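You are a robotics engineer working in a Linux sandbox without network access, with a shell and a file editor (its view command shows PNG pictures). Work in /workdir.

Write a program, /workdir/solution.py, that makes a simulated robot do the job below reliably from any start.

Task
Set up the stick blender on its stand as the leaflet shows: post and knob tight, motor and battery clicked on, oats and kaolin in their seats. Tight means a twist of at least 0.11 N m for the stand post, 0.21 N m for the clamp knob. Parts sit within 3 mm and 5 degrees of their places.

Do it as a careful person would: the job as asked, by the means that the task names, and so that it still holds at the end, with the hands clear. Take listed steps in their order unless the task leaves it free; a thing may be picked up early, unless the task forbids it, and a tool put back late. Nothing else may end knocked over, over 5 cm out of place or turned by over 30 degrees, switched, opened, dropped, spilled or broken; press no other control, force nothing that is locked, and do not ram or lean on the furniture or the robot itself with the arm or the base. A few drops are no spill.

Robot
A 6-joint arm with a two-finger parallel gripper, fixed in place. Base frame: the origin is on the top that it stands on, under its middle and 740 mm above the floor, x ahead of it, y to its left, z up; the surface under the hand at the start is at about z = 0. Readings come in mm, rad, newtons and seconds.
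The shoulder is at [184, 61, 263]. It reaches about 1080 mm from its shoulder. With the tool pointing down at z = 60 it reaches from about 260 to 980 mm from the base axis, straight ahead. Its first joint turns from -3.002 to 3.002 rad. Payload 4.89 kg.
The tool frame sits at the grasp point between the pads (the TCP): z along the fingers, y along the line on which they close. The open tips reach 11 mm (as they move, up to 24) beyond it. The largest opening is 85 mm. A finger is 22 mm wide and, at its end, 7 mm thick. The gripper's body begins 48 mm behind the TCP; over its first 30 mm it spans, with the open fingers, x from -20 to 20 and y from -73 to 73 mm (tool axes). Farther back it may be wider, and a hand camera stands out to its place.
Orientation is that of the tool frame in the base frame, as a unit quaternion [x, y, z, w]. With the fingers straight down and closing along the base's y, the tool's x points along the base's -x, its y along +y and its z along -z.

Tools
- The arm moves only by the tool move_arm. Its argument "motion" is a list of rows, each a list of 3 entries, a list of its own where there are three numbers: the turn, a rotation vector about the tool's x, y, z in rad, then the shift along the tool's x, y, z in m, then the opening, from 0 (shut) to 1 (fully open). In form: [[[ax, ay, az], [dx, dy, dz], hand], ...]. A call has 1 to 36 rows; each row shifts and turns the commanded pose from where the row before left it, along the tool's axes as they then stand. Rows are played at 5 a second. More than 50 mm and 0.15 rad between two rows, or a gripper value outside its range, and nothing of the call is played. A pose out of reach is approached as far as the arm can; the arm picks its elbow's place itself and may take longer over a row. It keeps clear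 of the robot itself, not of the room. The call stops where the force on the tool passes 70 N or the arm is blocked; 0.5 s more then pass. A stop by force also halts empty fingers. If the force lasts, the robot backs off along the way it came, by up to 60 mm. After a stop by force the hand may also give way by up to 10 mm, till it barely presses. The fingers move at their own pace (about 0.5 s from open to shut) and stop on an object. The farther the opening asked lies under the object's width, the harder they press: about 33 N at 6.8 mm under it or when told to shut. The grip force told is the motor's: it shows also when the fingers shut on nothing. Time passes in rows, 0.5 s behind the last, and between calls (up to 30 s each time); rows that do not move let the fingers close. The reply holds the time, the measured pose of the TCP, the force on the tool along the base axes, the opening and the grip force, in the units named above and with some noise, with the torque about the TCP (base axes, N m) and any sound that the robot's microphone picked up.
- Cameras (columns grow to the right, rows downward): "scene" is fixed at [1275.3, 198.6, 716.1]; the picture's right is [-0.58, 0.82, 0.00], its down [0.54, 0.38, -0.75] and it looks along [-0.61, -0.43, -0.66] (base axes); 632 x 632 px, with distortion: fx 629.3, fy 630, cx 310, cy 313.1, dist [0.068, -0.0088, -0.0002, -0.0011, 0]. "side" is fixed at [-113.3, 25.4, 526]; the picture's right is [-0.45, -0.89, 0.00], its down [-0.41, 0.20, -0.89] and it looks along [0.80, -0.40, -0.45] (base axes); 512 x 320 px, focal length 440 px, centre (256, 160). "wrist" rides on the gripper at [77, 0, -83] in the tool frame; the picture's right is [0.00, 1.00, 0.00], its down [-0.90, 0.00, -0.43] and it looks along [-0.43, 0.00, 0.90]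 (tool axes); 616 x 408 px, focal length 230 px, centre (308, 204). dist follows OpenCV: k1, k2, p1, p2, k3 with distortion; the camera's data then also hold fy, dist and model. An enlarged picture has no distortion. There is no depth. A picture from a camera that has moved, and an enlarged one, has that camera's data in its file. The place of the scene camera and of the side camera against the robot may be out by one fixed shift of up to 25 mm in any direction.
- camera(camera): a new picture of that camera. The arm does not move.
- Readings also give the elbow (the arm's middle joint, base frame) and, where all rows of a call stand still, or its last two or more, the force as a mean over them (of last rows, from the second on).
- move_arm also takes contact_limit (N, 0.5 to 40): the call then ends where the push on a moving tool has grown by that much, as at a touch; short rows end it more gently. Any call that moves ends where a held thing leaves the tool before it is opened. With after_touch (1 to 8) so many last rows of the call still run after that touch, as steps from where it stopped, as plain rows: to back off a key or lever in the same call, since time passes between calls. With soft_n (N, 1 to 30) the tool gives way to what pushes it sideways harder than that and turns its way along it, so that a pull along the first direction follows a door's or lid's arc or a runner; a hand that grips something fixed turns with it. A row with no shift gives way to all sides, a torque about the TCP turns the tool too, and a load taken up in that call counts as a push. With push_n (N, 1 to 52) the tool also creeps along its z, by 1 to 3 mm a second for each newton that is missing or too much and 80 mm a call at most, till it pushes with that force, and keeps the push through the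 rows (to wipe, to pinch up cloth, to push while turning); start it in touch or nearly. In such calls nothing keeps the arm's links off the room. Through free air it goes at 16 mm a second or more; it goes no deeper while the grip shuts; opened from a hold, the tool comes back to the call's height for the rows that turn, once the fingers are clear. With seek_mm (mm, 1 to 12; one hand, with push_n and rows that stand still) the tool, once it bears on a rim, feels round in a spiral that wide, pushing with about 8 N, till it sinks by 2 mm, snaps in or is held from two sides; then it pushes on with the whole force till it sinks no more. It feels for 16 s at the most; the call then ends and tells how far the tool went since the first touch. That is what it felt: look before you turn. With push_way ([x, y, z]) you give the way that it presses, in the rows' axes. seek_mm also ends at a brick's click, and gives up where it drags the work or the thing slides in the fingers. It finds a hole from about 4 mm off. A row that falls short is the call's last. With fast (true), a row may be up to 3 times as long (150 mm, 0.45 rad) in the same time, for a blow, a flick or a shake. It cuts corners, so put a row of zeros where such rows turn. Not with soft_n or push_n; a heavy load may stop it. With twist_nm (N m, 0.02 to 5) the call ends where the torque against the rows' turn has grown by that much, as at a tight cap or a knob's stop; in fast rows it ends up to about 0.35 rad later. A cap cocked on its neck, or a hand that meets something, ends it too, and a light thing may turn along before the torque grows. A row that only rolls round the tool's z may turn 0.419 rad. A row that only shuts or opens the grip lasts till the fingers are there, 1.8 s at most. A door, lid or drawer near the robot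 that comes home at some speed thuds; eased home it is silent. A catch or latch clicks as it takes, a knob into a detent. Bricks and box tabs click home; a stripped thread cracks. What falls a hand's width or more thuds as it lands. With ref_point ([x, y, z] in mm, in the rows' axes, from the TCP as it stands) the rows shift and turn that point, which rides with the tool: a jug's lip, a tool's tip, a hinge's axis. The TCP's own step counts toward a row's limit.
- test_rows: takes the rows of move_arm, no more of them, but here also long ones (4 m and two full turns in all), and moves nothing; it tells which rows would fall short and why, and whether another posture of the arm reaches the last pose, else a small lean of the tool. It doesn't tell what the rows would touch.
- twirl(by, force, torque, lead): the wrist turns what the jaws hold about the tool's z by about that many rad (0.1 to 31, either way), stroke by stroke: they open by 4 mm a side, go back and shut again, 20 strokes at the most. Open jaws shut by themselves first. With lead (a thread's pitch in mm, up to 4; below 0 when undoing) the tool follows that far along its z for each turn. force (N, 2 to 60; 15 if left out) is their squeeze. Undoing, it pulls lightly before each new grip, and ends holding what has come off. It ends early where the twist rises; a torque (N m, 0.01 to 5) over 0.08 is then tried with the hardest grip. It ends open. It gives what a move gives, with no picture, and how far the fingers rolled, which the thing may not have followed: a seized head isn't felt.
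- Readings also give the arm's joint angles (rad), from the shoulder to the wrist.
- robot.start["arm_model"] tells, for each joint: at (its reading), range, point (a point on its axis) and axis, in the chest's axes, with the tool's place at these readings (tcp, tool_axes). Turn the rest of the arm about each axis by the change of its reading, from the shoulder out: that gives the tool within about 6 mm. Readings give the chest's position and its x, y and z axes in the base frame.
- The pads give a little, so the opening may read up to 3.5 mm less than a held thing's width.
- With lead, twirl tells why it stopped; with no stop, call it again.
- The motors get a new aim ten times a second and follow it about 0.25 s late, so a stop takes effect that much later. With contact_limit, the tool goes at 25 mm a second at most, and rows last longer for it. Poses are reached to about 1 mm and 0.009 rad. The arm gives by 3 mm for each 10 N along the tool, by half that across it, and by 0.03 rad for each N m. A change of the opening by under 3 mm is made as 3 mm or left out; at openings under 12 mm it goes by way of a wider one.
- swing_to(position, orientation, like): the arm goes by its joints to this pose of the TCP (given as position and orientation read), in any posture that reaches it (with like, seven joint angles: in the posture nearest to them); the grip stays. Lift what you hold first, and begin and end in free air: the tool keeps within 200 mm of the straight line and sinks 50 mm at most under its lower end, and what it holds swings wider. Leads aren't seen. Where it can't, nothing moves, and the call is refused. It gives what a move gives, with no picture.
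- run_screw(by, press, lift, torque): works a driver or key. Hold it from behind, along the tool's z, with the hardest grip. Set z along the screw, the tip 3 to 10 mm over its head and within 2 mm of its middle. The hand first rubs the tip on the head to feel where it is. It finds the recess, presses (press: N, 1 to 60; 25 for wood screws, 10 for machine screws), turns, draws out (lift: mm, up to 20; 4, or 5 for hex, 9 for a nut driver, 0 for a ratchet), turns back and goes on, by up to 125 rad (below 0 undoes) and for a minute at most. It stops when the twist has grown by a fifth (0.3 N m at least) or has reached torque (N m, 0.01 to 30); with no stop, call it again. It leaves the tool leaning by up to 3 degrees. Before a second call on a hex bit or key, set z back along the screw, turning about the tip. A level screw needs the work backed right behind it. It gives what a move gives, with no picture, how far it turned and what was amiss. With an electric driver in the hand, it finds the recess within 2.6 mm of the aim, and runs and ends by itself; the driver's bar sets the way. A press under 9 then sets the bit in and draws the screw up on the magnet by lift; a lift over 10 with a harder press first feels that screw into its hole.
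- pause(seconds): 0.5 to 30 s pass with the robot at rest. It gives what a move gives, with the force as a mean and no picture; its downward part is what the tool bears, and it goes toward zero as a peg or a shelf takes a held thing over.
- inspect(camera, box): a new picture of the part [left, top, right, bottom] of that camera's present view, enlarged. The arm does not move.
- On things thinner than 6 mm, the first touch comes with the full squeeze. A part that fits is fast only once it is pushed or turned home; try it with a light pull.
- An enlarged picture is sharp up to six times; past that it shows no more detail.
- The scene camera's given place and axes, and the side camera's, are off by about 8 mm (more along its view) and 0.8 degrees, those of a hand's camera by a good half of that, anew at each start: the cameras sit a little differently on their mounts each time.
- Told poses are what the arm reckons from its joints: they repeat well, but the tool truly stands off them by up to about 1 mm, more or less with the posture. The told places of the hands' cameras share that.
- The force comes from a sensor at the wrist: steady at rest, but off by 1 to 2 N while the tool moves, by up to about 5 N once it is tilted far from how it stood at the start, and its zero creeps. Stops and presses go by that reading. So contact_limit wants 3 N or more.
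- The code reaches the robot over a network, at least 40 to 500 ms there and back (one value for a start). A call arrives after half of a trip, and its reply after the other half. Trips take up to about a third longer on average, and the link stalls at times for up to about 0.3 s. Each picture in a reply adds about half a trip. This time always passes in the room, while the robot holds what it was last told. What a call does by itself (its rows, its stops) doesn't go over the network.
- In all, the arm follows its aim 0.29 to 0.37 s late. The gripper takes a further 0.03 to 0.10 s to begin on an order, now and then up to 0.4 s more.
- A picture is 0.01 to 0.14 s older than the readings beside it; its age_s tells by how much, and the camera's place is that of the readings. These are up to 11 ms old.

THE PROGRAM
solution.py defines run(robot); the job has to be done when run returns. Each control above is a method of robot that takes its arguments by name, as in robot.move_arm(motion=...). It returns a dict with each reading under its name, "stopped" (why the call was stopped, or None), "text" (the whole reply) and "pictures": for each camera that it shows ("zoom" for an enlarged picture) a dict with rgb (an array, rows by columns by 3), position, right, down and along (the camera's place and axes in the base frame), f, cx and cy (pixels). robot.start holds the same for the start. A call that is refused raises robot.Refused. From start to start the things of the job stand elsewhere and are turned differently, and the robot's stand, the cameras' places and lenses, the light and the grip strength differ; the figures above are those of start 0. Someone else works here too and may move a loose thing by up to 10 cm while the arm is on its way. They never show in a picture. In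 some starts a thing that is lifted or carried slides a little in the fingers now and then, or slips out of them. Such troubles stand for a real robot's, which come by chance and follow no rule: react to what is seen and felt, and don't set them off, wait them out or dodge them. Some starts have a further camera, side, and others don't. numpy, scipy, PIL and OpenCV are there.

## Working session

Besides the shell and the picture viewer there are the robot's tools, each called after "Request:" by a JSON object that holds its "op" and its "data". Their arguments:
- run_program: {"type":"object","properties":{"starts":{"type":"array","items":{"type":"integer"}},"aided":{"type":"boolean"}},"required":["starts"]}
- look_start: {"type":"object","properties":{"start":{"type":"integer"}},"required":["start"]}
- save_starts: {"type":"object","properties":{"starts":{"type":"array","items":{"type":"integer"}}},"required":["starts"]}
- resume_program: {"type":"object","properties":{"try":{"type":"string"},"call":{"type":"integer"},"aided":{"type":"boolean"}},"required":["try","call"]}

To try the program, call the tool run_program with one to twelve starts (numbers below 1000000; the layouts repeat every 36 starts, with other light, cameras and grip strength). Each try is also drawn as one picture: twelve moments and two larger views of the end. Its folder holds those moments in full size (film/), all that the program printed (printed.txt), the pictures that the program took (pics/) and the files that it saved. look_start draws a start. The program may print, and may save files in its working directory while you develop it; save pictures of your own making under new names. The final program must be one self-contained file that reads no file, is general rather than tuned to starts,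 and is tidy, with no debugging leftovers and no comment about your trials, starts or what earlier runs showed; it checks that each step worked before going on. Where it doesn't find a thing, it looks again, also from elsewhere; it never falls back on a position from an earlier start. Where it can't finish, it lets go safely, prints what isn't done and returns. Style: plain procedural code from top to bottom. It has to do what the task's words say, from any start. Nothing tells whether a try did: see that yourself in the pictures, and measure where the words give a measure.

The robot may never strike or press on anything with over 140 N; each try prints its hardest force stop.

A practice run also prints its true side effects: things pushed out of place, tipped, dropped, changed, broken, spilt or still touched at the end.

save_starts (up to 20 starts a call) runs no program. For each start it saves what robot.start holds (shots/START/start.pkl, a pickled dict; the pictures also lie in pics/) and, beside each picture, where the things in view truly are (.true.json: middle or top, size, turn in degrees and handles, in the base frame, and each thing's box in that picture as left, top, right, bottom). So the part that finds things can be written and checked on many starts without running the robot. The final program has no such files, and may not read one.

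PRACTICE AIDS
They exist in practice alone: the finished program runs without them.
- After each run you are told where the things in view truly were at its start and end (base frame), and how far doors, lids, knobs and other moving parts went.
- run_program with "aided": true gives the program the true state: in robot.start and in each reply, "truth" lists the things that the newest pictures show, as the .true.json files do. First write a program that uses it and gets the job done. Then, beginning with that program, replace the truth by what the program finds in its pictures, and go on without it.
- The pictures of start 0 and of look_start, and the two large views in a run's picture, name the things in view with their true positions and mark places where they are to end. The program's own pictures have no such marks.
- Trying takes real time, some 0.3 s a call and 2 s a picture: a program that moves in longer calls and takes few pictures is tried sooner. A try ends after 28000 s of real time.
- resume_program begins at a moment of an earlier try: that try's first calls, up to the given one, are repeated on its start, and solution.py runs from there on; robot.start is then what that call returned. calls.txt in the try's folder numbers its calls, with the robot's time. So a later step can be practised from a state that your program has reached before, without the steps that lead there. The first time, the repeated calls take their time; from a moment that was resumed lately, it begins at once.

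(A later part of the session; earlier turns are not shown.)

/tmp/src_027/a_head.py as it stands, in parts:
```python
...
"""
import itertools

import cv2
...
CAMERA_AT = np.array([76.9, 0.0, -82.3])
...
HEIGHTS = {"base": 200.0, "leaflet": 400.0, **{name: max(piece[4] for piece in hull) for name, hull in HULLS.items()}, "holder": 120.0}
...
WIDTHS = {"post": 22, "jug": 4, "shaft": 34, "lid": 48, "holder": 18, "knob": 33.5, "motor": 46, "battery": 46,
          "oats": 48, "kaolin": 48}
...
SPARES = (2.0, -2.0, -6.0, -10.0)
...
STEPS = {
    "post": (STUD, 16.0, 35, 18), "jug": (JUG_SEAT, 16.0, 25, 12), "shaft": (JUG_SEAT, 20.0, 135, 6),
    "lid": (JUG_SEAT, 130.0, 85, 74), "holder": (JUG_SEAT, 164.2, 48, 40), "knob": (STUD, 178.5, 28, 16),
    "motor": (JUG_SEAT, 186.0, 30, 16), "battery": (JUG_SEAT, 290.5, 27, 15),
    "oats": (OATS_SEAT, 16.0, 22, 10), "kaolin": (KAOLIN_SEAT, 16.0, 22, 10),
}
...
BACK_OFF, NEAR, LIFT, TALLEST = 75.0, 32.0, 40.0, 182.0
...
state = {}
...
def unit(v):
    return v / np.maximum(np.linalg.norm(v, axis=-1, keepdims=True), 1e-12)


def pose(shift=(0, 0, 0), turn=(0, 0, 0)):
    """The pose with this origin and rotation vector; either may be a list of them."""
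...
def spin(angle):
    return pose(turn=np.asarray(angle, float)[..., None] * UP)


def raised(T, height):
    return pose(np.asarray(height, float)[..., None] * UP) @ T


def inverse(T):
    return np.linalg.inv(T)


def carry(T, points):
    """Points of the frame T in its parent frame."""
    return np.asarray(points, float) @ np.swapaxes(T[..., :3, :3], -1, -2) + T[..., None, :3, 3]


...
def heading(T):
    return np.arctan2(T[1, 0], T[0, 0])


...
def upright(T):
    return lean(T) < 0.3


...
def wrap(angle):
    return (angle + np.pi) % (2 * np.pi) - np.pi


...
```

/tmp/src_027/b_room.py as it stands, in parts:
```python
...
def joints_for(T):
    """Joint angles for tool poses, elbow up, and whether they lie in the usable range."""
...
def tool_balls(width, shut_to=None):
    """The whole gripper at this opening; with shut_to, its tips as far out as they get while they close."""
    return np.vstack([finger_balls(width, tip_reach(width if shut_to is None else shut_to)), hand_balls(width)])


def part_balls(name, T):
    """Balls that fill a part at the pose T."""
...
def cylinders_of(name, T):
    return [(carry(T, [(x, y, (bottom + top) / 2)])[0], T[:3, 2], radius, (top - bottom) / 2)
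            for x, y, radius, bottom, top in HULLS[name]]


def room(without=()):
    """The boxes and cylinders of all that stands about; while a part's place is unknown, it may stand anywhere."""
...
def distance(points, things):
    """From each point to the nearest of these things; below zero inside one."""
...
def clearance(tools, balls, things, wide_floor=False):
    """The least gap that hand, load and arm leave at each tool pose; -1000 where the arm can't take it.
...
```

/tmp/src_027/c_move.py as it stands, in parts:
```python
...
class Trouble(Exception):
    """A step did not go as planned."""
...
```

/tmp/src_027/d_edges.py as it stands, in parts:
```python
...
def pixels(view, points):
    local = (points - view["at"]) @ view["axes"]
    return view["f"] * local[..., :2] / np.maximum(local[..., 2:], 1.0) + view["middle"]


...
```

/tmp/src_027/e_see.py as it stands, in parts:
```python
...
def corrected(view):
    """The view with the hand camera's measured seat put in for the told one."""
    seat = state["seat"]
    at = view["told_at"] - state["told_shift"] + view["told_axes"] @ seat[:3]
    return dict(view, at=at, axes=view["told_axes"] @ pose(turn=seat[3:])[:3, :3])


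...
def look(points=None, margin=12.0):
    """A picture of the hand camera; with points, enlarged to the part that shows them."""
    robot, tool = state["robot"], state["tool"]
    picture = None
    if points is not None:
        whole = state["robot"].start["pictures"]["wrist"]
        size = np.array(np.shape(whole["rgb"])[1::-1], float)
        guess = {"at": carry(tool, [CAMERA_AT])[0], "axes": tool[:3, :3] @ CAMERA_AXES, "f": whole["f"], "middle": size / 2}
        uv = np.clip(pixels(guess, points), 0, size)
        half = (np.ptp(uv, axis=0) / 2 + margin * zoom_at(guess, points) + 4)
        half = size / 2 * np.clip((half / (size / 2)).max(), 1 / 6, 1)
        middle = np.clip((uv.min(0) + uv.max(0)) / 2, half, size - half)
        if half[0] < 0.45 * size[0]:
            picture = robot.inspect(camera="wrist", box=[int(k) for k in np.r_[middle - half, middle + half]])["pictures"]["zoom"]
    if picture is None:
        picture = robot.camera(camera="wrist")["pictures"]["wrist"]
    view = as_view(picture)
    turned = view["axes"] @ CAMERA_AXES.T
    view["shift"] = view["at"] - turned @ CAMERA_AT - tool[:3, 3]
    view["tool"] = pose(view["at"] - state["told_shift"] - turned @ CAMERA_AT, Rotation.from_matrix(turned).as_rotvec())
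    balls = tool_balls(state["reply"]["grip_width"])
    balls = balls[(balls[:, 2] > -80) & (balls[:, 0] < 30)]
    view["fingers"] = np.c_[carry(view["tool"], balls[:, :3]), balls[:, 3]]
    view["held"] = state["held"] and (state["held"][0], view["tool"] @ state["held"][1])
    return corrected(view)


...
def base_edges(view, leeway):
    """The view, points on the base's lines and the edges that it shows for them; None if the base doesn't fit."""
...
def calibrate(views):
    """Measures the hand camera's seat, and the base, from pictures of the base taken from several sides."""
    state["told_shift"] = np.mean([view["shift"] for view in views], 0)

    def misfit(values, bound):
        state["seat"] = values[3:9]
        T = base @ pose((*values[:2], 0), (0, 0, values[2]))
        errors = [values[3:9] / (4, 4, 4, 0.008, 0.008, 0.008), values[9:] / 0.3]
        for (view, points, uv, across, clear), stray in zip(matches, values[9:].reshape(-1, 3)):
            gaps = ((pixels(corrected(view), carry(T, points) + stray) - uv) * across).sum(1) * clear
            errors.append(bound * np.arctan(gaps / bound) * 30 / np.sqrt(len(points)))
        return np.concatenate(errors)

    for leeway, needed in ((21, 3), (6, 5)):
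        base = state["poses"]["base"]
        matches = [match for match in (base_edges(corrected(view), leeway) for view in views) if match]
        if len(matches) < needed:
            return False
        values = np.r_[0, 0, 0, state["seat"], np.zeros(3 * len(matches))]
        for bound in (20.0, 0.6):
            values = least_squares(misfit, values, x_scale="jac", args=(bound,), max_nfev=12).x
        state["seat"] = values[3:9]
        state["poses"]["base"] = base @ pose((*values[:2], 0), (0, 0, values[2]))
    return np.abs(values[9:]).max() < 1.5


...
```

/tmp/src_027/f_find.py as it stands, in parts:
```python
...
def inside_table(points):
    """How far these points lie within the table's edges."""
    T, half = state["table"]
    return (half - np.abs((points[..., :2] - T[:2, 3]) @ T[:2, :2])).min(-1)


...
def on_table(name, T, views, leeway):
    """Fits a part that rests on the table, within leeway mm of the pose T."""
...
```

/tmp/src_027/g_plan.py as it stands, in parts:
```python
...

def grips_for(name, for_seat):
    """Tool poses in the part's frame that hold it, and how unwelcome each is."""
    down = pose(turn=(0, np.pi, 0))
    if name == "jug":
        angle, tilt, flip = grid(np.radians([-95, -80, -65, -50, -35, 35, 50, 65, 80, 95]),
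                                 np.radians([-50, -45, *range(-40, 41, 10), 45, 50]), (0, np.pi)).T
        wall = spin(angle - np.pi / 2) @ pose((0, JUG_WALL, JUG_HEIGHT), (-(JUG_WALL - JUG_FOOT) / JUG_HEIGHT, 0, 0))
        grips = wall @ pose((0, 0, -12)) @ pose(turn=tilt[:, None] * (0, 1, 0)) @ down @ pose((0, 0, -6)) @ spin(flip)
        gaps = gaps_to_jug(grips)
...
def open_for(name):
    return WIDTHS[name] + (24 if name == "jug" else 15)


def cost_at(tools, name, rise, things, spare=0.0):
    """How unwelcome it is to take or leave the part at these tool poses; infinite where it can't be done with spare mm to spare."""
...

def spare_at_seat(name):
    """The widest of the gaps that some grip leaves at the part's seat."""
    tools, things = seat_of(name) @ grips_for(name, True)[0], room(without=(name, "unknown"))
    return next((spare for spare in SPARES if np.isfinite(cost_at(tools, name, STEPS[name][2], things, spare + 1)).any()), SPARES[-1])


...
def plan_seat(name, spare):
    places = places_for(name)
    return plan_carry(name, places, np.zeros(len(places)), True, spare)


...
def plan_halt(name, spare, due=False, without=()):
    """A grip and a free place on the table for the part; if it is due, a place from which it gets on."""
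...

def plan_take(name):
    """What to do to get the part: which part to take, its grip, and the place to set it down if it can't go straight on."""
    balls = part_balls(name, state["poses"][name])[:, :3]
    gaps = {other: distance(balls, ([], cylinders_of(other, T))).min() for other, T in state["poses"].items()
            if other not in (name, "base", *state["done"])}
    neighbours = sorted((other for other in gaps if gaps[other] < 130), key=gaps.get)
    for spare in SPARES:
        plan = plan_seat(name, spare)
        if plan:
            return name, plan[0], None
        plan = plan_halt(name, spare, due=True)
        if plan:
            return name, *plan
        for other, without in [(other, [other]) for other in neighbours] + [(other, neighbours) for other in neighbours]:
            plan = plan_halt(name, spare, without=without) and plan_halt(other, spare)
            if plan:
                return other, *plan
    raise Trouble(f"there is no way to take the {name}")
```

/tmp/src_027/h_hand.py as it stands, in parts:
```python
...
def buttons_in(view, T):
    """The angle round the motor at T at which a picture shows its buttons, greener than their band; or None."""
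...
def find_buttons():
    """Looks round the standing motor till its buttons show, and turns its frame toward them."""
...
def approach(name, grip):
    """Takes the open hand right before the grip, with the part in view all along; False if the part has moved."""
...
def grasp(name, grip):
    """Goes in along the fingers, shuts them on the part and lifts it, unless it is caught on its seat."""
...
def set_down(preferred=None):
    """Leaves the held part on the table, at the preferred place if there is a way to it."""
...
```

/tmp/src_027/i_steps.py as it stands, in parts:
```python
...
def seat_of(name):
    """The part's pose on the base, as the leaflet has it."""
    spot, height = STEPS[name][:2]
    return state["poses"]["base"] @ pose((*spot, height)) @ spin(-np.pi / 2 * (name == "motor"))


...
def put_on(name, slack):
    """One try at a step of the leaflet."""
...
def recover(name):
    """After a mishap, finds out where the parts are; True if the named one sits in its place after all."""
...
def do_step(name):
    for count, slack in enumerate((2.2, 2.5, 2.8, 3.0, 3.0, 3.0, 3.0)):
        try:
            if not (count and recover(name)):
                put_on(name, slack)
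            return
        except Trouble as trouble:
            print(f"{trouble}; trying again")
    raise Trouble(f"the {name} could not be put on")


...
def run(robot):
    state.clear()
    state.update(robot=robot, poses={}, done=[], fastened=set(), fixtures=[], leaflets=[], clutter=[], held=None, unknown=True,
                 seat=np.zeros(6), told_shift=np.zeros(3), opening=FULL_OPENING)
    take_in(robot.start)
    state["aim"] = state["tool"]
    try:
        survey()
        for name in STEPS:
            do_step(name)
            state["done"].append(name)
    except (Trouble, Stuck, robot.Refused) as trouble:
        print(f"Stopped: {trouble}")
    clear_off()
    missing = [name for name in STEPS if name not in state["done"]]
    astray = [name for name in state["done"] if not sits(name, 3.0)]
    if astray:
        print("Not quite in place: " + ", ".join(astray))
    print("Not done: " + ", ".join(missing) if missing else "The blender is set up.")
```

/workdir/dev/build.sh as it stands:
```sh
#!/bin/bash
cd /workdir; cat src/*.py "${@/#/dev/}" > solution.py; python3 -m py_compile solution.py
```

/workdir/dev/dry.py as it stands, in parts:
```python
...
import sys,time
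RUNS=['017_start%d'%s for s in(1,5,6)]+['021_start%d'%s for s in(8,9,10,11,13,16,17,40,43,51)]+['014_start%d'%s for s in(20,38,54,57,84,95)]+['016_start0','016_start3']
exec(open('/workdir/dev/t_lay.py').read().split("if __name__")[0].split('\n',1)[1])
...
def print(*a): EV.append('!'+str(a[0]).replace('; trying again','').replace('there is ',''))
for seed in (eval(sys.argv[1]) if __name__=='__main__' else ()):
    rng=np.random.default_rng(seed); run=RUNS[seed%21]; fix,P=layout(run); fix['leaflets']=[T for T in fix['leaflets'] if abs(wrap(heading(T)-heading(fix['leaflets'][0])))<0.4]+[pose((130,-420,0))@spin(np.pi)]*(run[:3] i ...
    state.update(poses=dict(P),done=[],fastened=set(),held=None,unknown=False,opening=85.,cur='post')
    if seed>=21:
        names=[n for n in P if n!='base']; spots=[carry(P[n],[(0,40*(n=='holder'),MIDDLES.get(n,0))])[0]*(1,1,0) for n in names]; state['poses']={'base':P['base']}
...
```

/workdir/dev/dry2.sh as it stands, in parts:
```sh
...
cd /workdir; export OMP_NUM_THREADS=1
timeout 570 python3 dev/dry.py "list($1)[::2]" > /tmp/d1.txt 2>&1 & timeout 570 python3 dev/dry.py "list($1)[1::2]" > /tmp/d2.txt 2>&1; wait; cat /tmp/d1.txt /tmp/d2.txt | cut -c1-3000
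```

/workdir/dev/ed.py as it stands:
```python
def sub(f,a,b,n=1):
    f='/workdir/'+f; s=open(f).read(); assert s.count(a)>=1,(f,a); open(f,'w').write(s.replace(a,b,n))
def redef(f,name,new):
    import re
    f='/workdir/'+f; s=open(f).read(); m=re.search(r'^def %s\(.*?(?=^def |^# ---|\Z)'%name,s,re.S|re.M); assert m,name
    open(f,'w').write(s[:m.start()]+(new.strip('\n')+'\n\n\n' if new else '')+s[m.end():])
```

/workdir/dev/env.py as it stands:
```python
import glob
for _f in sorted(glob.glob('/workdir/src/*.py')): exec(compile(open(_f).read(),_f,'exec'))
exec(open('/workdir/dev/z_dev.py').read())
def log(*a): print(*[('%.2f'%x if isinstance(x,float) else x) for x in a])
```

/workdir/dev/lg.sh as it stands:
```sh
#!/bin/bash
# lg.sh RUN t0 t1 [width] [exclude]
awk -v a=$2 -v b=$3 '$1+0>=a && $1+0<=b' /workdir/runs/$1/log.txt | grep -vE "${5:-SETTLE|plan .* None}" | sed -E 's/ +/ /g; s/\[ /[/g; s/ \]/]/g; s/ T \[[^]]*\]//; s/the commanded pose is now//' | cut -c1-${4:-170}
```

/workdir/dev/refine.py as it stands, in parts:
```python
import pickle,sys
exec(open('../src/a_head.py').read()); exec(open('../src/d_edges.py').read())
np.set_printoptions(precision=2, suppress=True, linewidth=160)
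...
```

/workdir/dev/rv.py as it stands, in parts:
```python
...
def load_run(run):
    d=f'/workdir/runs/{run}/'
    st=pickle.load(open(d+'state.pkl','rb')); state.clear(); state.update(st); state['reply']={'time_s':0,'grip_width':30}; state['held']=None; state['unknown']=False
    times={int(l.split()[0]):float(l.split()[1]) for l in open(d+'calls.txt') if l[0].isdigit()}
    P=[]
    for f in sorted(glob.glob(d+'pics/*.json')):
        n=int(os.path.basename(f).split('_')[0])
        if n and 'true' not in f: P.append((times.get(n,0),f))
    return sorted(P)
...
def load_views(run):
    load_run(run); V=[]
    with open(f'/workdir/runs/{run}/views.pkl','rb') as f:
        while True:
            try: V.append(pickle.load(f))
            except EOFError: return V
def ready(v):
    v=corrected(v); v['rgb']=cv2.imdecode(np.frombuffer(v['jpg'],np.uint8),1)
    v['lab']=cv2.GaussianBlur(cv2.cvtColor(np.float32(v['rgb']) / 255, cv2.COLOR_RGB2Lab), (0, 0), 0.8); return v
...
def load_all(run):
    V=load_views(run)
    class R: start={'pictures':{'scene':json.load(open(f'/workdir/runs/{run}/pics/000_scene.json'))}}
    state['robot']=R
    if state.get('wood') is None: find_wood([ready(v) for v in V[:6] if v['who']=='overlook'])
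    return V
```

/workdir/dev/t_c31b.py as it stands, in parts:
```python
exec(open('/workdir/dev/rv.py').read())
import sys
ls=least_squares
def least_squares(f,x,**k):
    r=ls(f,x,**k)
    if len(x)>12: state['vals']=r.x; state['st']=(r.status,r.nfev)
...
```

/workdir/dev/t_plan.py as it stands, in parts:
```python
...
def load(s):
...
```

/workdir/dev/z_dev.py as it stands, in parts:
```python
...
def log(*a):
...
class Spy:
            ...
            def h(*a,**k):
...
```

```bash
cd /workdir; cat > dev/t_c31c.py <<'EOF'
exec(open('/workdir/dev/rv.py').read())
import sys
def solve(matches,base,freez):
    def misfit(values,bound):
        state["seat"] = values[4:10]
        T = base @ pose((*values[:2], values[3]*freez), (0, 0, values[2]))
        errors = [values[3:10] / (4,4, 4, 4, 0.008, 0.008, 0.008), values[10:] / 0.3]
        for (view, points, uv, across, clear), stray in zip(matches, values[10:].reshape(-1, 3)):
            gaps = ((pixels(corrected(view), carry(T, points) + stray) - uv) * across).sum(1) * clear
            errors.append(bound * np.arctan(gaps / bound) * 30 / np.sqrt(len(points)))
        return np.concatenate(errors)
    x=np.r_[0,0,0,0,state['seat'],np.zeros(3*len(matches))]
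    return least_squares(misfit,x,x_scale='jac',args=(0.6,),max_nfev=12).x
import re
for run in sys.argv[1:]:
    run=os.path.basename(run)
    if not os.path.exists(f'/workdir/runs/{run}/state.pkl'): continue
    V=load_all(run); M=[v for v in V if v['who']=='measure_base'][:11]
    if not M: continue
    later=[v for v in V if v['who']=='confirm']; base=later[0]['poses']['base'] if later else state['poses']['base']; state['poses']={'base':base}; state['clutter']=[]; tb=state.get('truth',{}).get('base')
    ms=[m for m in (base_edges(ready(v),3) for v in M) if m]; s0=state['seat'].copy()
    x=solve(ms,base,1); H=re.findall(r'HIGH (jug|oats|kaolin) (\S+)',open(f'/workdir/runs/{run}/log.txt').read())
    print(run[:3],run[9:],'told',state['told_shift'],'sd %.2f'%np.std([v['shift'] for v in M],0).max(),'basez %.2f'%x[3],'dseat',(x[4:7]-s0[:3]),'rms %.2f'%x[10:].std(),'xyerr',None if tb is None else base[:2,3]-tb[:2],*[h[1] for h in H])
EOF
python3 dev/t_c31c.py runs/027_start* runs/026_start1[1-5]? runs/025_start{58,59,93,120,123}
```

```text
027 24 told [0.04 0.74 0.11] sd 0.21 basez -1.20 dseat [-0.02 -0.45  1.05] rms 0.19 xyerr None -0.57 5.16 0.53
027 25 told [-0.69 -0.75 -0.17] sd 0.22 basez -0.58 dseat [-0.01 -0.22  0.51] rms 0.12 xyerr None 0.14 0.31 0.08
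027 26 told [-0.55  1.08 -0.24] sd 0.21 basez -0.96 dseat [ 0.02 -0.36  0.84] rms 0.13 xyerr None 0.61 1.32 0.02
027 27 told [ 0.05  1.22 -0.25] sd 0.26 basez -1.11 dseat [-0.01 -0.4   0.98] rms 0.19 xyerr None 0.03 -0.13 -0.09
027 28 told [-1.01  0.48 -0.14] sd 0.20 basez -0.63 dseat [-0.02 -0.24  0.55] rms 0.20 xyerr None 0.09 4.73 4.09
027 29 told [ 1.26 -0.25 -0.28] sd 0.22 basez -0.53 dseat [-0.04 -0.2   0.48] rms 0.15 xyerr None 0.07 0.13 0.22
027 30 told [-0.35 -0.63  0.1 ] sd 0.29 basez -2.20 dseat [-0.06 -0.78  1.93] rms 0.20 xyerr None 0.32
027 31 told [ 0.38  0.73 -2.87] sd 1.13 basez 3.49 dseat [-0.18  1.36 -2.97] rms 0.19 xyerr None
027 32 told [0.74 0.63 0.03] sd 0.27 basez -1.11 dseat [-0.05 -0.37  0.99] rms 0.18 xyerr None -0.15 -0.23 -0.26
027 33 told [-0.4   0.93  0.06] sd 0.25 basez -1.08 dseat [-0.01 -0.39  0.95] rms 0.15 xyerr None 0.20 0.30 0.91
026 115 told [ 0.62 -0.82  0.08] sd 0.25 basez -0.81 dseat [-0.01 -0.27  0.71] rms 0.19 xyerr [-0.43 -0.01] -0.12 0.36 0.35 0.11
026 145 told [-0.28 -0.79  0.11] sd 0.21 basez -1.22 dseat [-0.01 -0.45  1.06] rms 0.18 xyerr [0.78 0.2 ] 0.19 -0.18 -0.04 -0.02
026 149 told [-0.62 -0.91 -0.04] sd 0.25 basez -0.99 dseat [-0.01 -0.37  0.87] rms 0.17 xyerr [1.1  0.49] 0.11 0.09 0.12
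026 152 told [ 1.38 -0.38 -0.03] sd 0.18 basez -0.67 dseat [-0.03 -0.24  0.59] rms 0.18 xyerr [-0.02  0.09] 0.30 0.17 0.22
026 155 told [-0.57  0.72  0.03] sd 0.24 basez -0.51 dseat [-0.01 -0.2   0.45] rms 0.18 xyerr [-0.06 -0.93] 0.68 0.08 0.31
025 58 told [ 0.61  0.85 -0.08] sd 0.26 basez -0.91 dseat [-0.02 -0.35  0.8 ] rms 0.19 xyerr [0.43 0.36] 0.67 0.12 0.40
025 59 told [-0.13  0.83  0.05] sd 0.21 basez -0.75 dseat [-0.03 -0.25  0.67] rms 0.18 xyerr [ 0.29 -0.9 ] 0.42 0.15 5.68 5.21
025 93 told [-0.46  0.58  0.11] sd 0.29 basez -0.88 dseat [-0.01 -0.33  0.77] rms 0.18 xyerr [ 0.35 -0.15] 0.10 0.46 0.32
025 120 told [-0.37 -0.83  0.1 ] sd 0.25 basez -1.03 dseat [-0.02 -0.37  0.9 ] rms 0.13 xyerr [-0.19 -0.52] 0.33 -0.22 -0.05
025 123 told [0.26 0.86 0.09] sd 0.26 basez -0.42 dseat [ 0.01 -0.16  0.38] rms 0.29 xyerr [-0.57  0.9 ] 0.19 0.98 0.33
```

```bash
cd /workdir; cat > dev/t_c31d.py <<'EOF'
exec(open('/workdir/dev/rv.py').read())
import sys
for run in sys.argv[1:]:
    run=os.path.basename(run)
    if not os.path.exists(f'/workdir/runs/{run}/state.pkl') or not os.path.exists(f'/workdir/runs/{run}/views.pkl'): continue
    V=load_views(run); M=[v for v in V if v['who'] in('measure_base','overlook','confirm')]
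    A=np.vstack([np.c_[np.eye(3),v['tool'][:3,:3]] for v in M]); b=np.concatenate([v['shift'] for v in M]); x=np.linalg.lstsq(A,b,rcond=None)[0]
    j=json.load(open(f'/workdir/runs/{run}/pics/000_wrist.json'))
    print(run[:3],run[9:],x[:3],x[3:],'res %.2f'%(A@x-b).std(),j['f'],j['cx'],j['cy'])
EOF
python3 dev/t_c31d.py runs/027_start* runs/025_start{58,59,93}; cat runs/027_start31/pics/000_wrist.json | tr -d ' \n' | cut -c1-400; echo; head -3 runs/027_start31/calls.txt | cut -c1-200;  cat runs/027_start30/pics/000_wrist.json | tr -d ' \n' | cut -c1-400; head -1 runs/027_start30/log.txt
```

```text
027 24 [ 0.    0.81 -0.49] [-0.02 -0.09 -0.69] res 0.14 230.1 308.0 204.0
027 25 [-0.76 -0.76 -0.8 ] [ 0.04  0.06 -0.71] res 0.17 230.1 308.0 204.0
027 26 [-0.6   1.11 -0.96] [-0.01 -0.04 -0.77] res 0.14 230.1 308.0 204.0
027 27 [ 0.04  1.3  -0.86] [ 0.03 -0.11 -0.72] res 0.15 230.1 308.0 204.0
027 28 [-1.06  0.55 -0.81] [-0.08 -0.02 -0.69] res 0.15 230.1 308.0 204.0
027 29 [ 1.22 -0.31 -0.83] [ 0.02 -0.03 -0.63] res 0.14 230.1 308.0 204.0
027 30 [-0.41 -0.59 -0.63] [ 0.02  0.01 -0.83] res 0.16 230.1 308.0 204.0
027 31 [ 0.2   0.96 -0.64] [-1.42  0.14  2.25] res 0.15 230.1 308.0 204.0
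027 32 [ 0.74  0.67 -0.47] [-0.07 -0.05 -0.55] res 0.15 230.1 308.0 204.0
027 33 [-0.39  0.94 -0.6 ] [ 0.01  0.05 -0.63] res 0.14 230.1 308.0 204.0
025 58 [ 0.55  0.96 -0.77] [-0.01 -0.04 -0.78] res 0.17 230.1 308.0 204.0
025 59 [-0.24  0.92 -0.58] [-0.01 -0.02 -0.62] res 0.15 230.1 308.0 204.0
025 93 [-0.52  0.6  -0.67] [-0.03 -0.04 -0.78] res 0.15 230.1 308.0 204.0
{"position":[361.6,-86.3,348.9],"right":[-0.0014,1.0,-0.0006],"down":[0.9019,0.0015,0.432],"along":[0.432,0.0,-0.9019],"f":230.1,"cx":308.0,"cy":204.0,"age_s":0.046}

1 1.5 s move_arm
2 8.1 s move_arm
3 8.2 s camera
{"position":[559.6,12.7,344.9],"right":[0.0012,1.0,0.0014],"down":[0.9024,-0.0017,0.4309],"along":[0.4309,0.0008,-0.9024],"f":230.1,"cx":308.0,"cy":204.0,"age_s":0.12}
   0.0 <module><_run_code [637.1  13.6 262.4] F [0.0, 0.0, 0.0] T [0.0, 0.0, 0.0] w 85.00  
```

```bash
cd /workdir; python3 - <<'EOF'
exec(open('dev/ed.py').read())
sub('src/e_see.py','at = view["told_at"] - state["told_shift"] + view["told_axes"] @ seat[:3]','at = view["told_at"] - state["told_shift"][:3] + view["told_axes"] @ seat[:3]')
sub('src/e_see.py','''    view["tool"] = pose(view["at"] - state["told_shift"] - turned @ CAMERA_AT, Rotation.from_matrix(turned).as_rotvec())
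''','''    shift = np.c_[np.eye(3), turned] @ state["told_shift"]
    view["tool"] = pose(view["at"] - shift - turned @ CAMERA_AT, Rotation.from_matrix(turned).as_rotvec())
''')
sub('src/e_see.py','''    state["told_shift"] = np.mean([view["shift"] for view in views], 0)

''','''
''')
sub('src/e_see.py','''    for leeway, needed in ((21, 3), (6, 5)):
''','''    if len(views) < 5:
        return False
    # The camera's told place stands off the tool's by a shift in the base frame and another in the tool frame.
    turns = np.vstack([np.c_[np.eye(3), view["tool"][:3, :3]] for view in views])
    state["told_shift"] = np.linalg.lstsq(turns, np.concatenate([view["shift"] for view in views]), rcond=0.03)[0]
    for leeway, needed in ((21, 3), (6, 5)):
''')
sub('src/e_see.py','np.abs(values[9:]).max() < 1.5','np.abs(values[9:]).max() < 2.5')
sub('src/i_steps.py','told_shift=np.zeros(3)','told_shift=np.zeros(6)')
sub('dev/rv.py',"state['held']=None; state['unknown']=False","state['held']=None; state['unknown']=False; state['told_shift']=np.r_[state['told_shift'],0,0,0][:6]")
EOF
python3 dev/t_c31b.py 027_start31 027_start24 027_start28 027_start30 027_start33 027_start25
cat > dev/t_m30.py <<'EOF'
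exec(open('/workdir/dev/rv.py').read())
load_run('027_start30'); n='motor'; T=state['poses'][n]; print(carry(T,[(0,0,48)]),T[:3,2],state['table'][0][:2,3],state['table'][1],inside_table(carry(T,[(0,0,0),(0,0,116)])))
grips,cost=grips_for(n,False); tools=T@grips; things=room(without=(n,)); balls=tool_balls(open_for(n),WIDTHS[n])
q,ok=joints_for(tools); g=clearance(tools,balls,things,True); print(len(tools),ok.sum(),(g>-11).sum(),(g>-30).sum())
for k in np.argsort(-g)[:8]: print('%.1f'%g[k],tools[k,:3,3],tools[k,:3,2],q[k],[clearance(raised(tools[k]@pose((0,0,-b)),h)[None],balls,things,True)[0].round() for b,h in((75,0),(0,40))])
EOF
python3 dev/t_m30.py
```

```text
027_start31 True (2, 7) [  2.83  -0.75 -13.64] [ 9.65  3.5  -7.38] [ 597.65 -318.14] stray max 0.81 rms 0.33 told [ 0.2   0.96 -0.86 -1.38  0.2   2.04]
027_start31 True (2, 7) [  2.91  -0.67 -13.89] [ 9.74  3.36 -7.52] [ 597.66 -318.14] stray max 0.78 rms 0.32 told [ 0.19  0.93 -0.66 -1.4   0.11  2.28]
027_start24 True (2, 6) [-0.11  1.65  4.86] [ 2.15 -3.57 -4.34] [ 696.44 -290.48] stray max 0.49 rms 0.23 told [ 0.02  0.78 -0.4   0.01 -0.09 -0.54]
027_start28 True (2, 8) [ 3.34  4.42 -3.82] [  3.08   6.36 -10.89] [ 654.24 -287.39] stray max 0.59 rms 0.20 told [-1.08  0.5  -0.51 -0.09  0.02 -0.4 ]
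027_start30 True (2, 7) [ 2.6  -1.33  2.09] [-6.54  1.14  4.31] [ 743.38 -271.52] stray max 0.68 rms 0.32 told [-0.41 -0.63 -0.74  0.06  0.03 -0.88]
027_start33 True (2, 6) [1.5  1.67 7.92] [-9.99 -2.99  4.19] [ 681.07 -262.16] stray max 0.39 rms 0.16 told [-0.47  0.93 -0.71  0.04  0.04 -0.82]
027_start25 True (2, 7) [-4.69 -3.5   5.7 ] [2.17 3.57 6.54] [722.28 -67.04] stray max 0.27 rms 0.12 told [-0.75 -0.79 -0.8   0.05  0.11 -0.66]
[[1068.58 -153.84   23.  ]] [-0.39 -0.92 -0.  ] [ 222.5 -295. ] [397.  909.5] [44.9  89.65]
7584 694 0 4
-25.8 [1067.22 -133.76   38.59] [ 0.46 -0.19 -0.87] [-0.25  1.49  0.34  2.34  1.65 -1.44] [np.float64(17.0), np.float64(-2.0)]
-25.8 [1067.22 -133.76   38.59] [ 0.46 -0.19 -0.87] [-0.25  1.49  0.34  2.34  1.65  1.7 ] [np.float64(17.0), np.float64(-2.0)]
-27.1 [1068.61 -134.34   35.99] [ 0.46 -0.19 -0.87] [-0.25  1.5   0.31  2.33  1.65  1.7 ] [np.float64(15.0), np.float64(-4.0)]
-27.1 [1068.61 -134.34   35.99] [ 0.46 -0.19 -0.87] [-0.25  1.5   0.31  2.33  1.65 -1.44] [np.float64(15.0), np.float64(-4.0)]
-36.2 [1060.28 -150.37   38.59] [ 0.46 -0.19 -0.87] [-0.27  1.46  0.41  2.38  1.64 -1.46] [np.float64(11.0), np.float64(-13.0)]
-36.2 [1060.28 -150.37   38.59] [ 0.46 -0.19 -0.87] [-0.27  1.46  0.41  2.38  1.64  1.68] [np.float64(11.0), np.float64(-13.0)]
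-38.3 [1061.66 -150.95   35.99] [ 0.46 -0.19 -0.87] [-0.27  1.47  0.38  2.37  1.64  1.68] [np.float64(8.0), np.float64(-15.0)]
-38.3 [1061.66 -150.95   35.99] [ 0.46 -0.19 -0.87] [-0.27  1.47  0.38  2.37  1.64 -1.46] [np.float64(8.0), np.float64(-15.0)]
```

```bash
cd /workdir; python3 - <<'EOF'
exec(open('dev/ed.py').read())
sub('src/a_head.py','import itertools\n','import functools\nimport itertools\n')
sub('src/g_plan.py','def grips_for(name, for_seat):','@functools.lru_cache(None)\ndef grips_for(name, for_seat):')
redef('src/g_plan.py','spare_at_seat','''
def widest_spare(tools, name, rise, things, more=0.0):
    """The widest of the gaps that one of these tool poses leaves; just under the narrowest if none leaves that."""
    batches = np.array_split(tools, len(tools) // 400 + 1)
    return next((spare for spare in SPARES for batch in batches if np.isfinite(cost_at(batch, name, rise, things, spare + more)).any()),
                SPARES[-1] - 0.1)


def spare_at_seat(name):
    return widest_spare(seat_of(name) @ grips_for(name, True)[0], name, STEPS[name][2], room(without=(name, "unknown")), 1.0)


def shut_in_by(name):
    """The later parts that would be harder to take once this part is on the stand."""
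    loose = [part for part in STEPS if part not in state["done"]]
    boxes, cylinders = room(without=loose)
    then, parts = (boxes, cylinders + cylinders_of(name, seat_of(name))), []
    for part in loose[1:]:
        grips, cost = grips_for(part, False)
        tools = state["poses"][part] @ grips[np.argsort(cost)]
        if widest_spare(tools, part, LIFT, then, 6.0) < widest_spare(tools, part, LIFT, (boxes, cylinders), 6.0):
            parts.append(part)
    return parts
''')
redef('src/g_plan.py','plan_take','''
def plan_take(name, due):
    """What to do to get the part: which part to take, its grip, and the place to set it down if it can't go straight on."""
    balls = part_balls(name, state["poses"][name])[:, :3]
    gaps = {other: distance(balls, ([], cylinders_of(other, T))).min() - 300 * (upright(T) and HEIGHTS[other] > 100)
            for other, T in state["poses"].items() if other not in (name, "base", *state["done"])}
    neighbours = sorted((other for other in gaps if gaps[other] < 130), key=gaps.get)
    for spare in SPARES:
        plan = due and plan_seat(name, spare)
        if plan:
            return name, plan[0], None
        plan = plan_halt(name, spare, due)
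        if plan:
            return name, *plan
        for other, without in [(other, [other]) for other in neighbours] + [(other, neighbours) for other in neighbours]:
            plan = plan_halt(name, spare, without=without) and plan_halt(other, spare)
            if plan:
                return other, *plan
    raise Trouble(f"there is no way to take the {name}")
''')
redef('src/h_hand.py','take','''
def take(name, due=True):
    """Takes the part with a grip that suits its seat; sets it, or what is in the way, down elsewhere first if need be.

    A part that is not yet due is only set down in easy reach.
    """
    for _ in range(9):
        if due and name == "motor" and upright(state["poses"][name]):
            find_buttons()
        part, grip, halt = plan_take(name, due)
        if approach(part, grip):
            grasp(part, grip)
            if halt is not None:
                set_down(halt)
            if halt is None or part == name and not due:
                return
    raise Trouble(f"the {name} could not be taken")
''')
sub('src/i_steps.py','''            if not (count and recover(name)):
                put_on(name, slack)
            return
''','''            if count and recover(name):
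                return
            for part in shut_in_by(name) if count < 3 and not state["held"] else ():
                take(part, due=False)
            return put_on(name, slack)
''')
s=open('dev/dry.py').read()
s=s.replace("+['016_start0','016_start3']","+['016_start0','016_start3']+['027_start%d'%s for s in(24,25,26,27,28,29,30,32,33)]+['026_start%d'%s for s in(152,155)]+['025_start%d'%s for s in(58,74,112)]; N=len(RUNS)").replace('RUNS[seed%21]','RUNS[seed%N]').replace('if seed>=21:','if seed>=N:')
open('dev/dry.py','w').write(s)
EOF
grep -n '"holder": 120' src/a_head.py | cut -c1-60; time dev/dry2.sh "[27,21,22,23,24,25,26,28,29,30,33,11]"
```

```text
67:HEIGHTS = {"base": 200.0, "leaflet": 400.0, **{name: max(
27 L30 jug[2 moved motor]; 22 L25 motor[3 ]; .; .; 29 L33 motor[3 ]; 33 L2 post[3 ] motor[3 ]; .; .; 25 L28 post[3 ]; .; 30 L8 motor[3 ]; 11 L7 jug[2 ]; 
real	5m18.442s
user	10m18.024s
sys	0m1.412s
```

```bash
cd /workdir; sed -i 's/300 \* (upright(T) and HEIGHTS\[other\] > 100)/300 * (upright(T) and HULLS[other][-1][4] > 100)/' src/g_plan.py; dev/ev.sh 027_start24 "SITS jug|HIGH jug|fit (in_hand|measure) jug" 150 | head -12; dev/ev.sh 027_start28 "BUTTONS|plan motor pick|in_hand motor|HIGH motor|PRESSED|SITS motor" 170 | tail -16;  dev/ev.sh 027_start32 "PRINT|##" 100 | tr '\n' ';'
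```

```text
 429.9 fit in_hand jug share 0.43 at [955.84 -326.96 40.46] moved [-0.2 -2.05 1.17] turn [-0.29 0.09 -0.32]
 429.9 fit in_hand jug share 0.50 at [957.12 -327.62 38.53] moved [1.07 -2.71 -0.76] turn [-0.99 0.76 0.03]
 429.9 fit in_hand jug share 0.44 at [959.16 -327.49 35.33] moved [2.96 -3.31 6.02] turn [-0.8 -1.05 -17.48]
 429.9 fit in_hand jug share 0.25 at [964.48 -327.17 23.96] moved [8.12 -3.72 4.62] turn [0.09 -0.56 -17.39]
 429.9 fit in_hand jug share 0.26 at [973.76 -330.07 14.95] moved [17.23 -7.35 5.58] turn [-1.69 -3.59 -17.04]
 429.9 fit in_hand jug share 0.30 at [947.41 -326.71 53.97] moved [-8.47 -1.07 4.71] turn [-0.71 6.29 -17.89]
 429.9 fit in_hand jug share 0.51 at [957.76 -327.27 37.55] moved [1.71 -2.36 -1.73] turn [-0.46 -1.23 -17.97]
 429.9 fit in_hand jug share 0.49 at [957.68 -327.32 37.81] moved [1.31 -3.87 18.47] turn [0.22 0.05 -3.1]
 446.1 fit in_hand jug share 0.45 at [649.01 -331.02 71.2] moved [0.02 -0.28 0.01] turn [-0.09 -0.04 -0.19]
 446.1 fit in_hand jug share 0.47 at [648.65 -331.36 71.62] moved [-0.34 -0.62 0.43] turn [-0.63 0.64 14.22]
 446.1 fit in_hand jug share 0.38 at [650.75 -330.01 65.81] moved [2.17 -0.02 4.58] turn [-0.64 -0.4 10.44]
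 446.1 fit in_hand jug share 0.33 at [654.45 -326.94 55.85] moved [6.27 2.3 4.58] turn [-1.47 1.32 -5.2]
1193.7 fit in_hand motor share 0.69 at [623.14 -232.3 188.5] moved [-0.08 -0.06 0.07] turn [-0. -0. -0.]
1193.7 fit in_hand motor share 0.70 at [623.04 -232.41 188.31] moved [-0.18 -0.16 -0.12] turn [-0.14 0.21 -0.]
1193.7 HIGH motor 2.75
1197.9 PRESSED (12, 10) {} [623.69 -233.19 187.65] False
1201.0 PRESSED (22, 10) {} [624.7 -232.98 186.35] True
1202.8 PRESSED (22, 4) {} [624.91 -233.29 186.25] False
1205.0 PRESSED (2, 6) {} [623.55 -232.22 186.55] False
1214.3 SITS motor True [0.52 -0.39 -0.69] [-0.01 -0.4 0.] pose [622.84 -232.32 185.31] truth None
1214.3 SITS motor True [0.52 -0.39 -0.69] [-0.01 -0.4 0.] pose [622.84 -232.32 185.31] truth None
1271.7 PRESSED (12, 10) {} [624.03 -232.85 294.54] False
1274.8 PRESSED (22, 10) {} [625.18 -233.17 287.75] True
1276.6 PRESSED (22, 4) {} [624.72 -233.05 283.65] False
1278.8 PRESSED (2, 6) {} [624.05 -232.59 283.64] False
1352.9 PRESSED (8,) {} [627.76 -370.64 16.03] False
1422.3 PRESSED (8,) {} [709.6 -363.18 16.79] False
1438.9 SITS motor True [0.52 -0.39 -0.69] [-0.01 -0.4 0.] pose [622.84 -232.32 185.31] truth None
 166.1 ## do_step post; 209.3 ## set_down; 220.2 PRINT the post slipped in the fingers; trying again; 220.2 ## recover post; 226.3 ## put_down_anyhow; 238.7 ## search_for post; 422.6 ## do_step jug; 484.9 ## do_step shaft; 550.9 ## do_step lid; 617.3 ## do_step holder; 681.6 ## do_step knob; 955.2 ## do_step motor; 988.6 ## set_down; 993.7 PRINT the motor has left the fingers; trying again; 993.7 ## recover motor;1000.1 ## search_for motor;1044.3 ## set_down;1143.3 ## do_step battery;1209.0 ## do_step oats;1270.4 ## do_step kaolin;1281.6 ## search_for kaolin;1362.5 PRINT The blender is set up.;
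```

View /workdir/runs/027_start24/film.png

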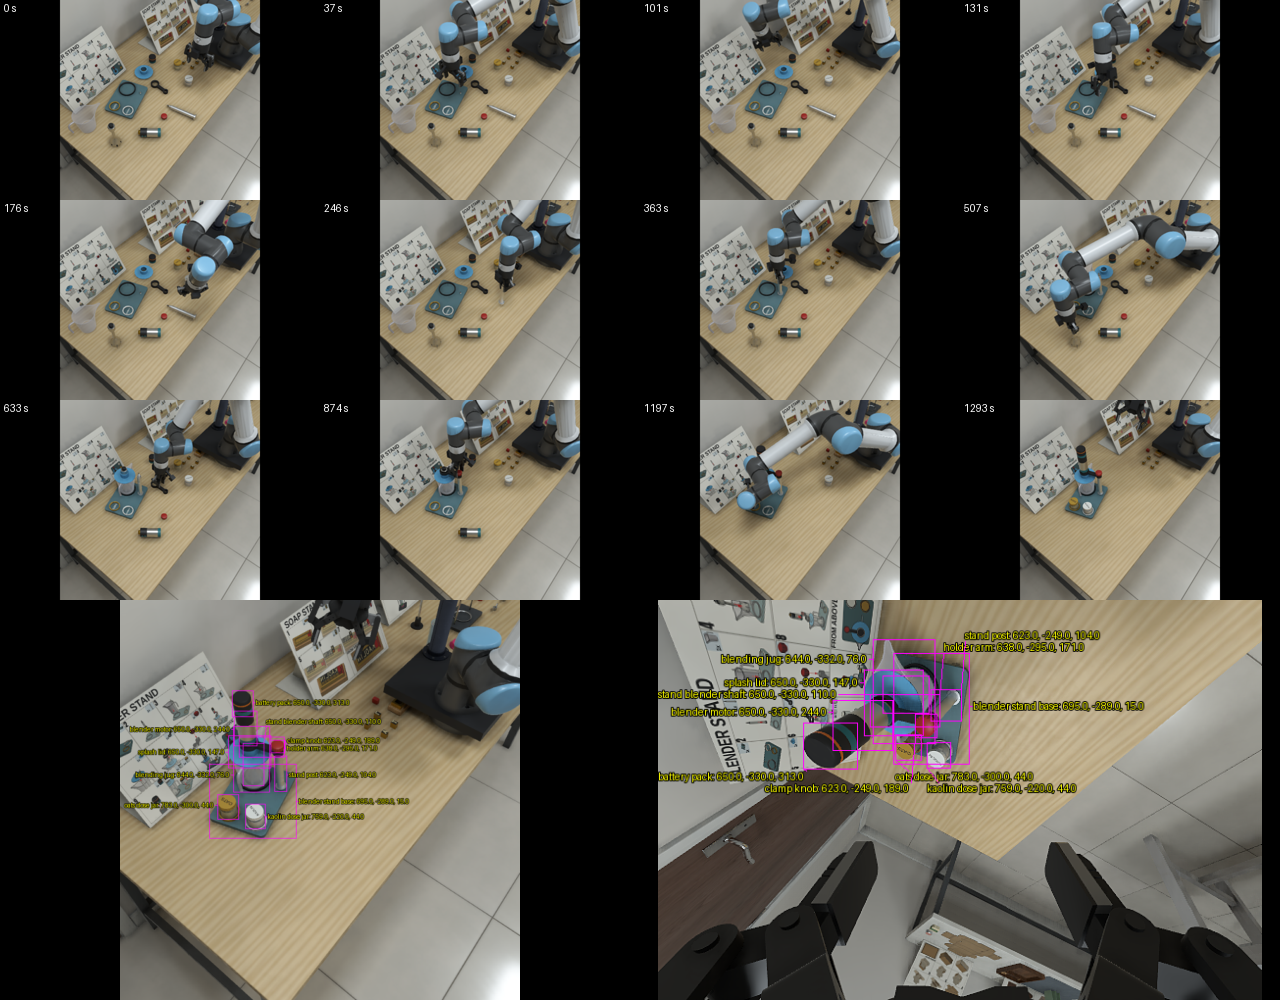

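```bash
cd /workdir; dev/lg.sh 027_start24 446.2 520 160 "SETTLE|plan|move<|set_open|travel" | head -24; dev/lg.sh 027_start28 1080 1194 150 "SETTLE|None|move<|set_open|travel|in_hand" | head -20
```

```text
 471.6 HIGH jug -0.57
 480.6 fit on_table base share 0.62 at [695.91 -289.98 0.] moved [-0.54 0.47 0.] turn [0. 0. -0.03]
 480.6 fit fit jug share 0.68 at [649.33 -331.62 15.56] moved [0. -0.01 -0.] turn [-0.01 0.01 -0.]
 480.6 fit measure jug share 0.68 at [649.33 -331.62 15.56] moved [0.48 -0.21 -0.44] turn [-0.17 0.03 2.59]
 480.6 SITS jug True [0.4 -0.35 -0.44] [-0.15 0.08 2.59] pose [649.33 -331.62 15.56] truth None
 480.6 SITS jug True [0.4 -0.35 -0.44] [-0.15 0.08 2.59] pose [649.33 -331.62 15.56] truth None
 480.6 ## do_step shaft
 492.0 fit on_table shaft share 0.79 at [930.93 -147.77 0.] moved [-0.39 0.3 0.] turn [0. 0. 0.]
 496.7 fit on_table shaft share 0.80 at [931.23 -147.69 0.] moved [0.3 0.08 0.] turn [0. 0. 0.]
 510.7 fit in_hand shaft share 0.68 at [931.15 -147.9 40.48] moved [-0.08 0.02 0.42] turn [-0. -0. 0.]
 510.7 fit in_hand shaft share 0.77 at [931.07 -147.9 40.44] moved [-0.16 0.02 0.38] turn [-0.11 0.07 -0.]
 516.5 fit in_hand shaft share 0.83 at [648.43 -330.54 185.52] moved [-0.02 0.02 0.02] turn [0. 0. -0.]
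 516.5 fit in_hand shaft share 0.83 at [648.35 -330.46 185.48] moved [-0.1 0.1 -0.03] turn [0.03 0.04 0.]
 516.5 fit on_table base share 0.63 at [696.52 -290.22 0.] moved [0.07 0.23 0.] turn [0. 0. -0.17]
1082.5 fit on_table motor share 0.69 at [808.61 -122.18 23.] moved [0.34 0.14 0.] turn [-0. -0. 0.06]
1097.8 ## set_down
1123.8 HIGH motor 0.33
1132.2 fit on_table motor share 0.69 at [739.28 -40.3 0.] moved [-0.72 -0.3 0.] turn [0. 0. 0.]
1136.5 fit on_table motor share 0.73 at [739.48 -39.7 0.] moved [0.2 0.6 0.] turn [0. 0. 0.]
1140.4 fit on_table motor share 0.72 at [739.93 -40.1 0.] moved [0.45 -0.4 0.] turn [0. 0. 0.]
1140.4 plan motor pick [739.93 -40.1 82.] [0. -0. -1.] place [623.21 -232.24 268.] [0. 0. -1.] 0.63
1147.2 fit on_table motor share 0.76 at [740.07 -40.38 0.] moved [0.15 -0.27 0.] turn [0. 0. 0.]
1152.3 fit on_table motor share 0.76 at [739.95 -40.57 0.] moved [-0.12 -0.19 0.] turn [0. 0. 0.]
1177.8 fit on_table base share 0.69 at [654.35 -286.45 0.] moved [0.16 0.92 0.] turn [0. 0. 0.28]
1193.7 HIGH motor 2.75
```

```bash
cd /workdir; cat > dev/t_b28.py <<'EOF'
exec(open('/workdir/dev/rv.py').read())
import sys
for run in sys.argv[1:]:
  V=load_all(run); out=[]; B=heading(state['poses']['base'])-np.pi/2
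  for k,v in enumerate(V):
    if v['who']=='find_buttons':
        v=ready(v); state['poses']=v['poses']; T=on_table('motor',v['poses']['motor'],[v],6)[0]; a=buttons_in(v,T); c=None if a is None else unit((v['at']-T[:3,3])*(1,1,0))@(T@spin(a))[:3,0]
        out.append('T-' if a is None else 'T%.1f(c%.2f)'%(np.degrees(wrap(heading(T)+a)),c))
    if v['who']=='in_hand' and v['held'] and v['held'][0]=='motor' and upright(v['held'][1]):
        v=ready(v); h=inverse(v['tool'])@v['held'][1]; state['poses']=v['poses']; a=buttons_in(v,v['held'][1]) if h[0,0]>0.6 else None
        out.append('H[%.0f z%.2f]%s'%(np.degrees(np.arctan2(h[1,0],h[0,0])),v['tool'][2,2],'' if a is None else '%.1f'%np.degrees(a)))
    if v['who']=='inspect_step' and 'motor' in v['poses'] and v['poses']['motor'][2,3]>150 and v['f']>300 and v['held'] is None:
        v=ready(v); state['poses']=v['poses']; a=buttons_in(v,v['poses']['motor']); out.append('' if a is None else 'S%.1f'%np.degrees(wrap(heading(v['poses']['motor'])+a-B)))
  print(run[9:],*out)
EOF
python3 dev/t_b28.py 027_start28 027_start24 027_start25 027_start27
```

```text
28 H[180 z-0.71] T- T90.0(c0.76) T89.5(c1.00) H[30 z-1.00]0.5 H[30 z-1.00]0.5 H[29 z-1.00]0.5 S12.9  S-0.5 S-2.0   S5.7 S5.5        
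24 H[-180 z-0.71] T- T61.5(c0.61) T60.0(c0.99) H[-15 z-1.00]-1.5 H[-15 z-1.00]-0.5 S-20.1 S-13.6 S-121.6   S165.8 S-9.1 S-9.1       
25 H[180 z-0.71] T- T- T- T- T37.0(c0.67) T37.5(c1.00) H[30 z-1.00]0.5 H[30 z-1.00]-0.0 H[30 z-1.00]0.5 S9.5 S10.0 S-97.0             
27 H[-0 z-0.51] T- T-60.5(c0.92) H[-30 z-1.00]0.5 H[-30 z-1.00]1.0 H[-31 z-1.00]-0.5 S3.6 S2.7   S7.5 S8.0 S-1.5 S-2.0       
```

```bash
cd /workdir; dev/build.sh z_dev.py; rm -rf /tmp/src_028; cp -r src /tmp/src_028
```

```text
(no output)
```

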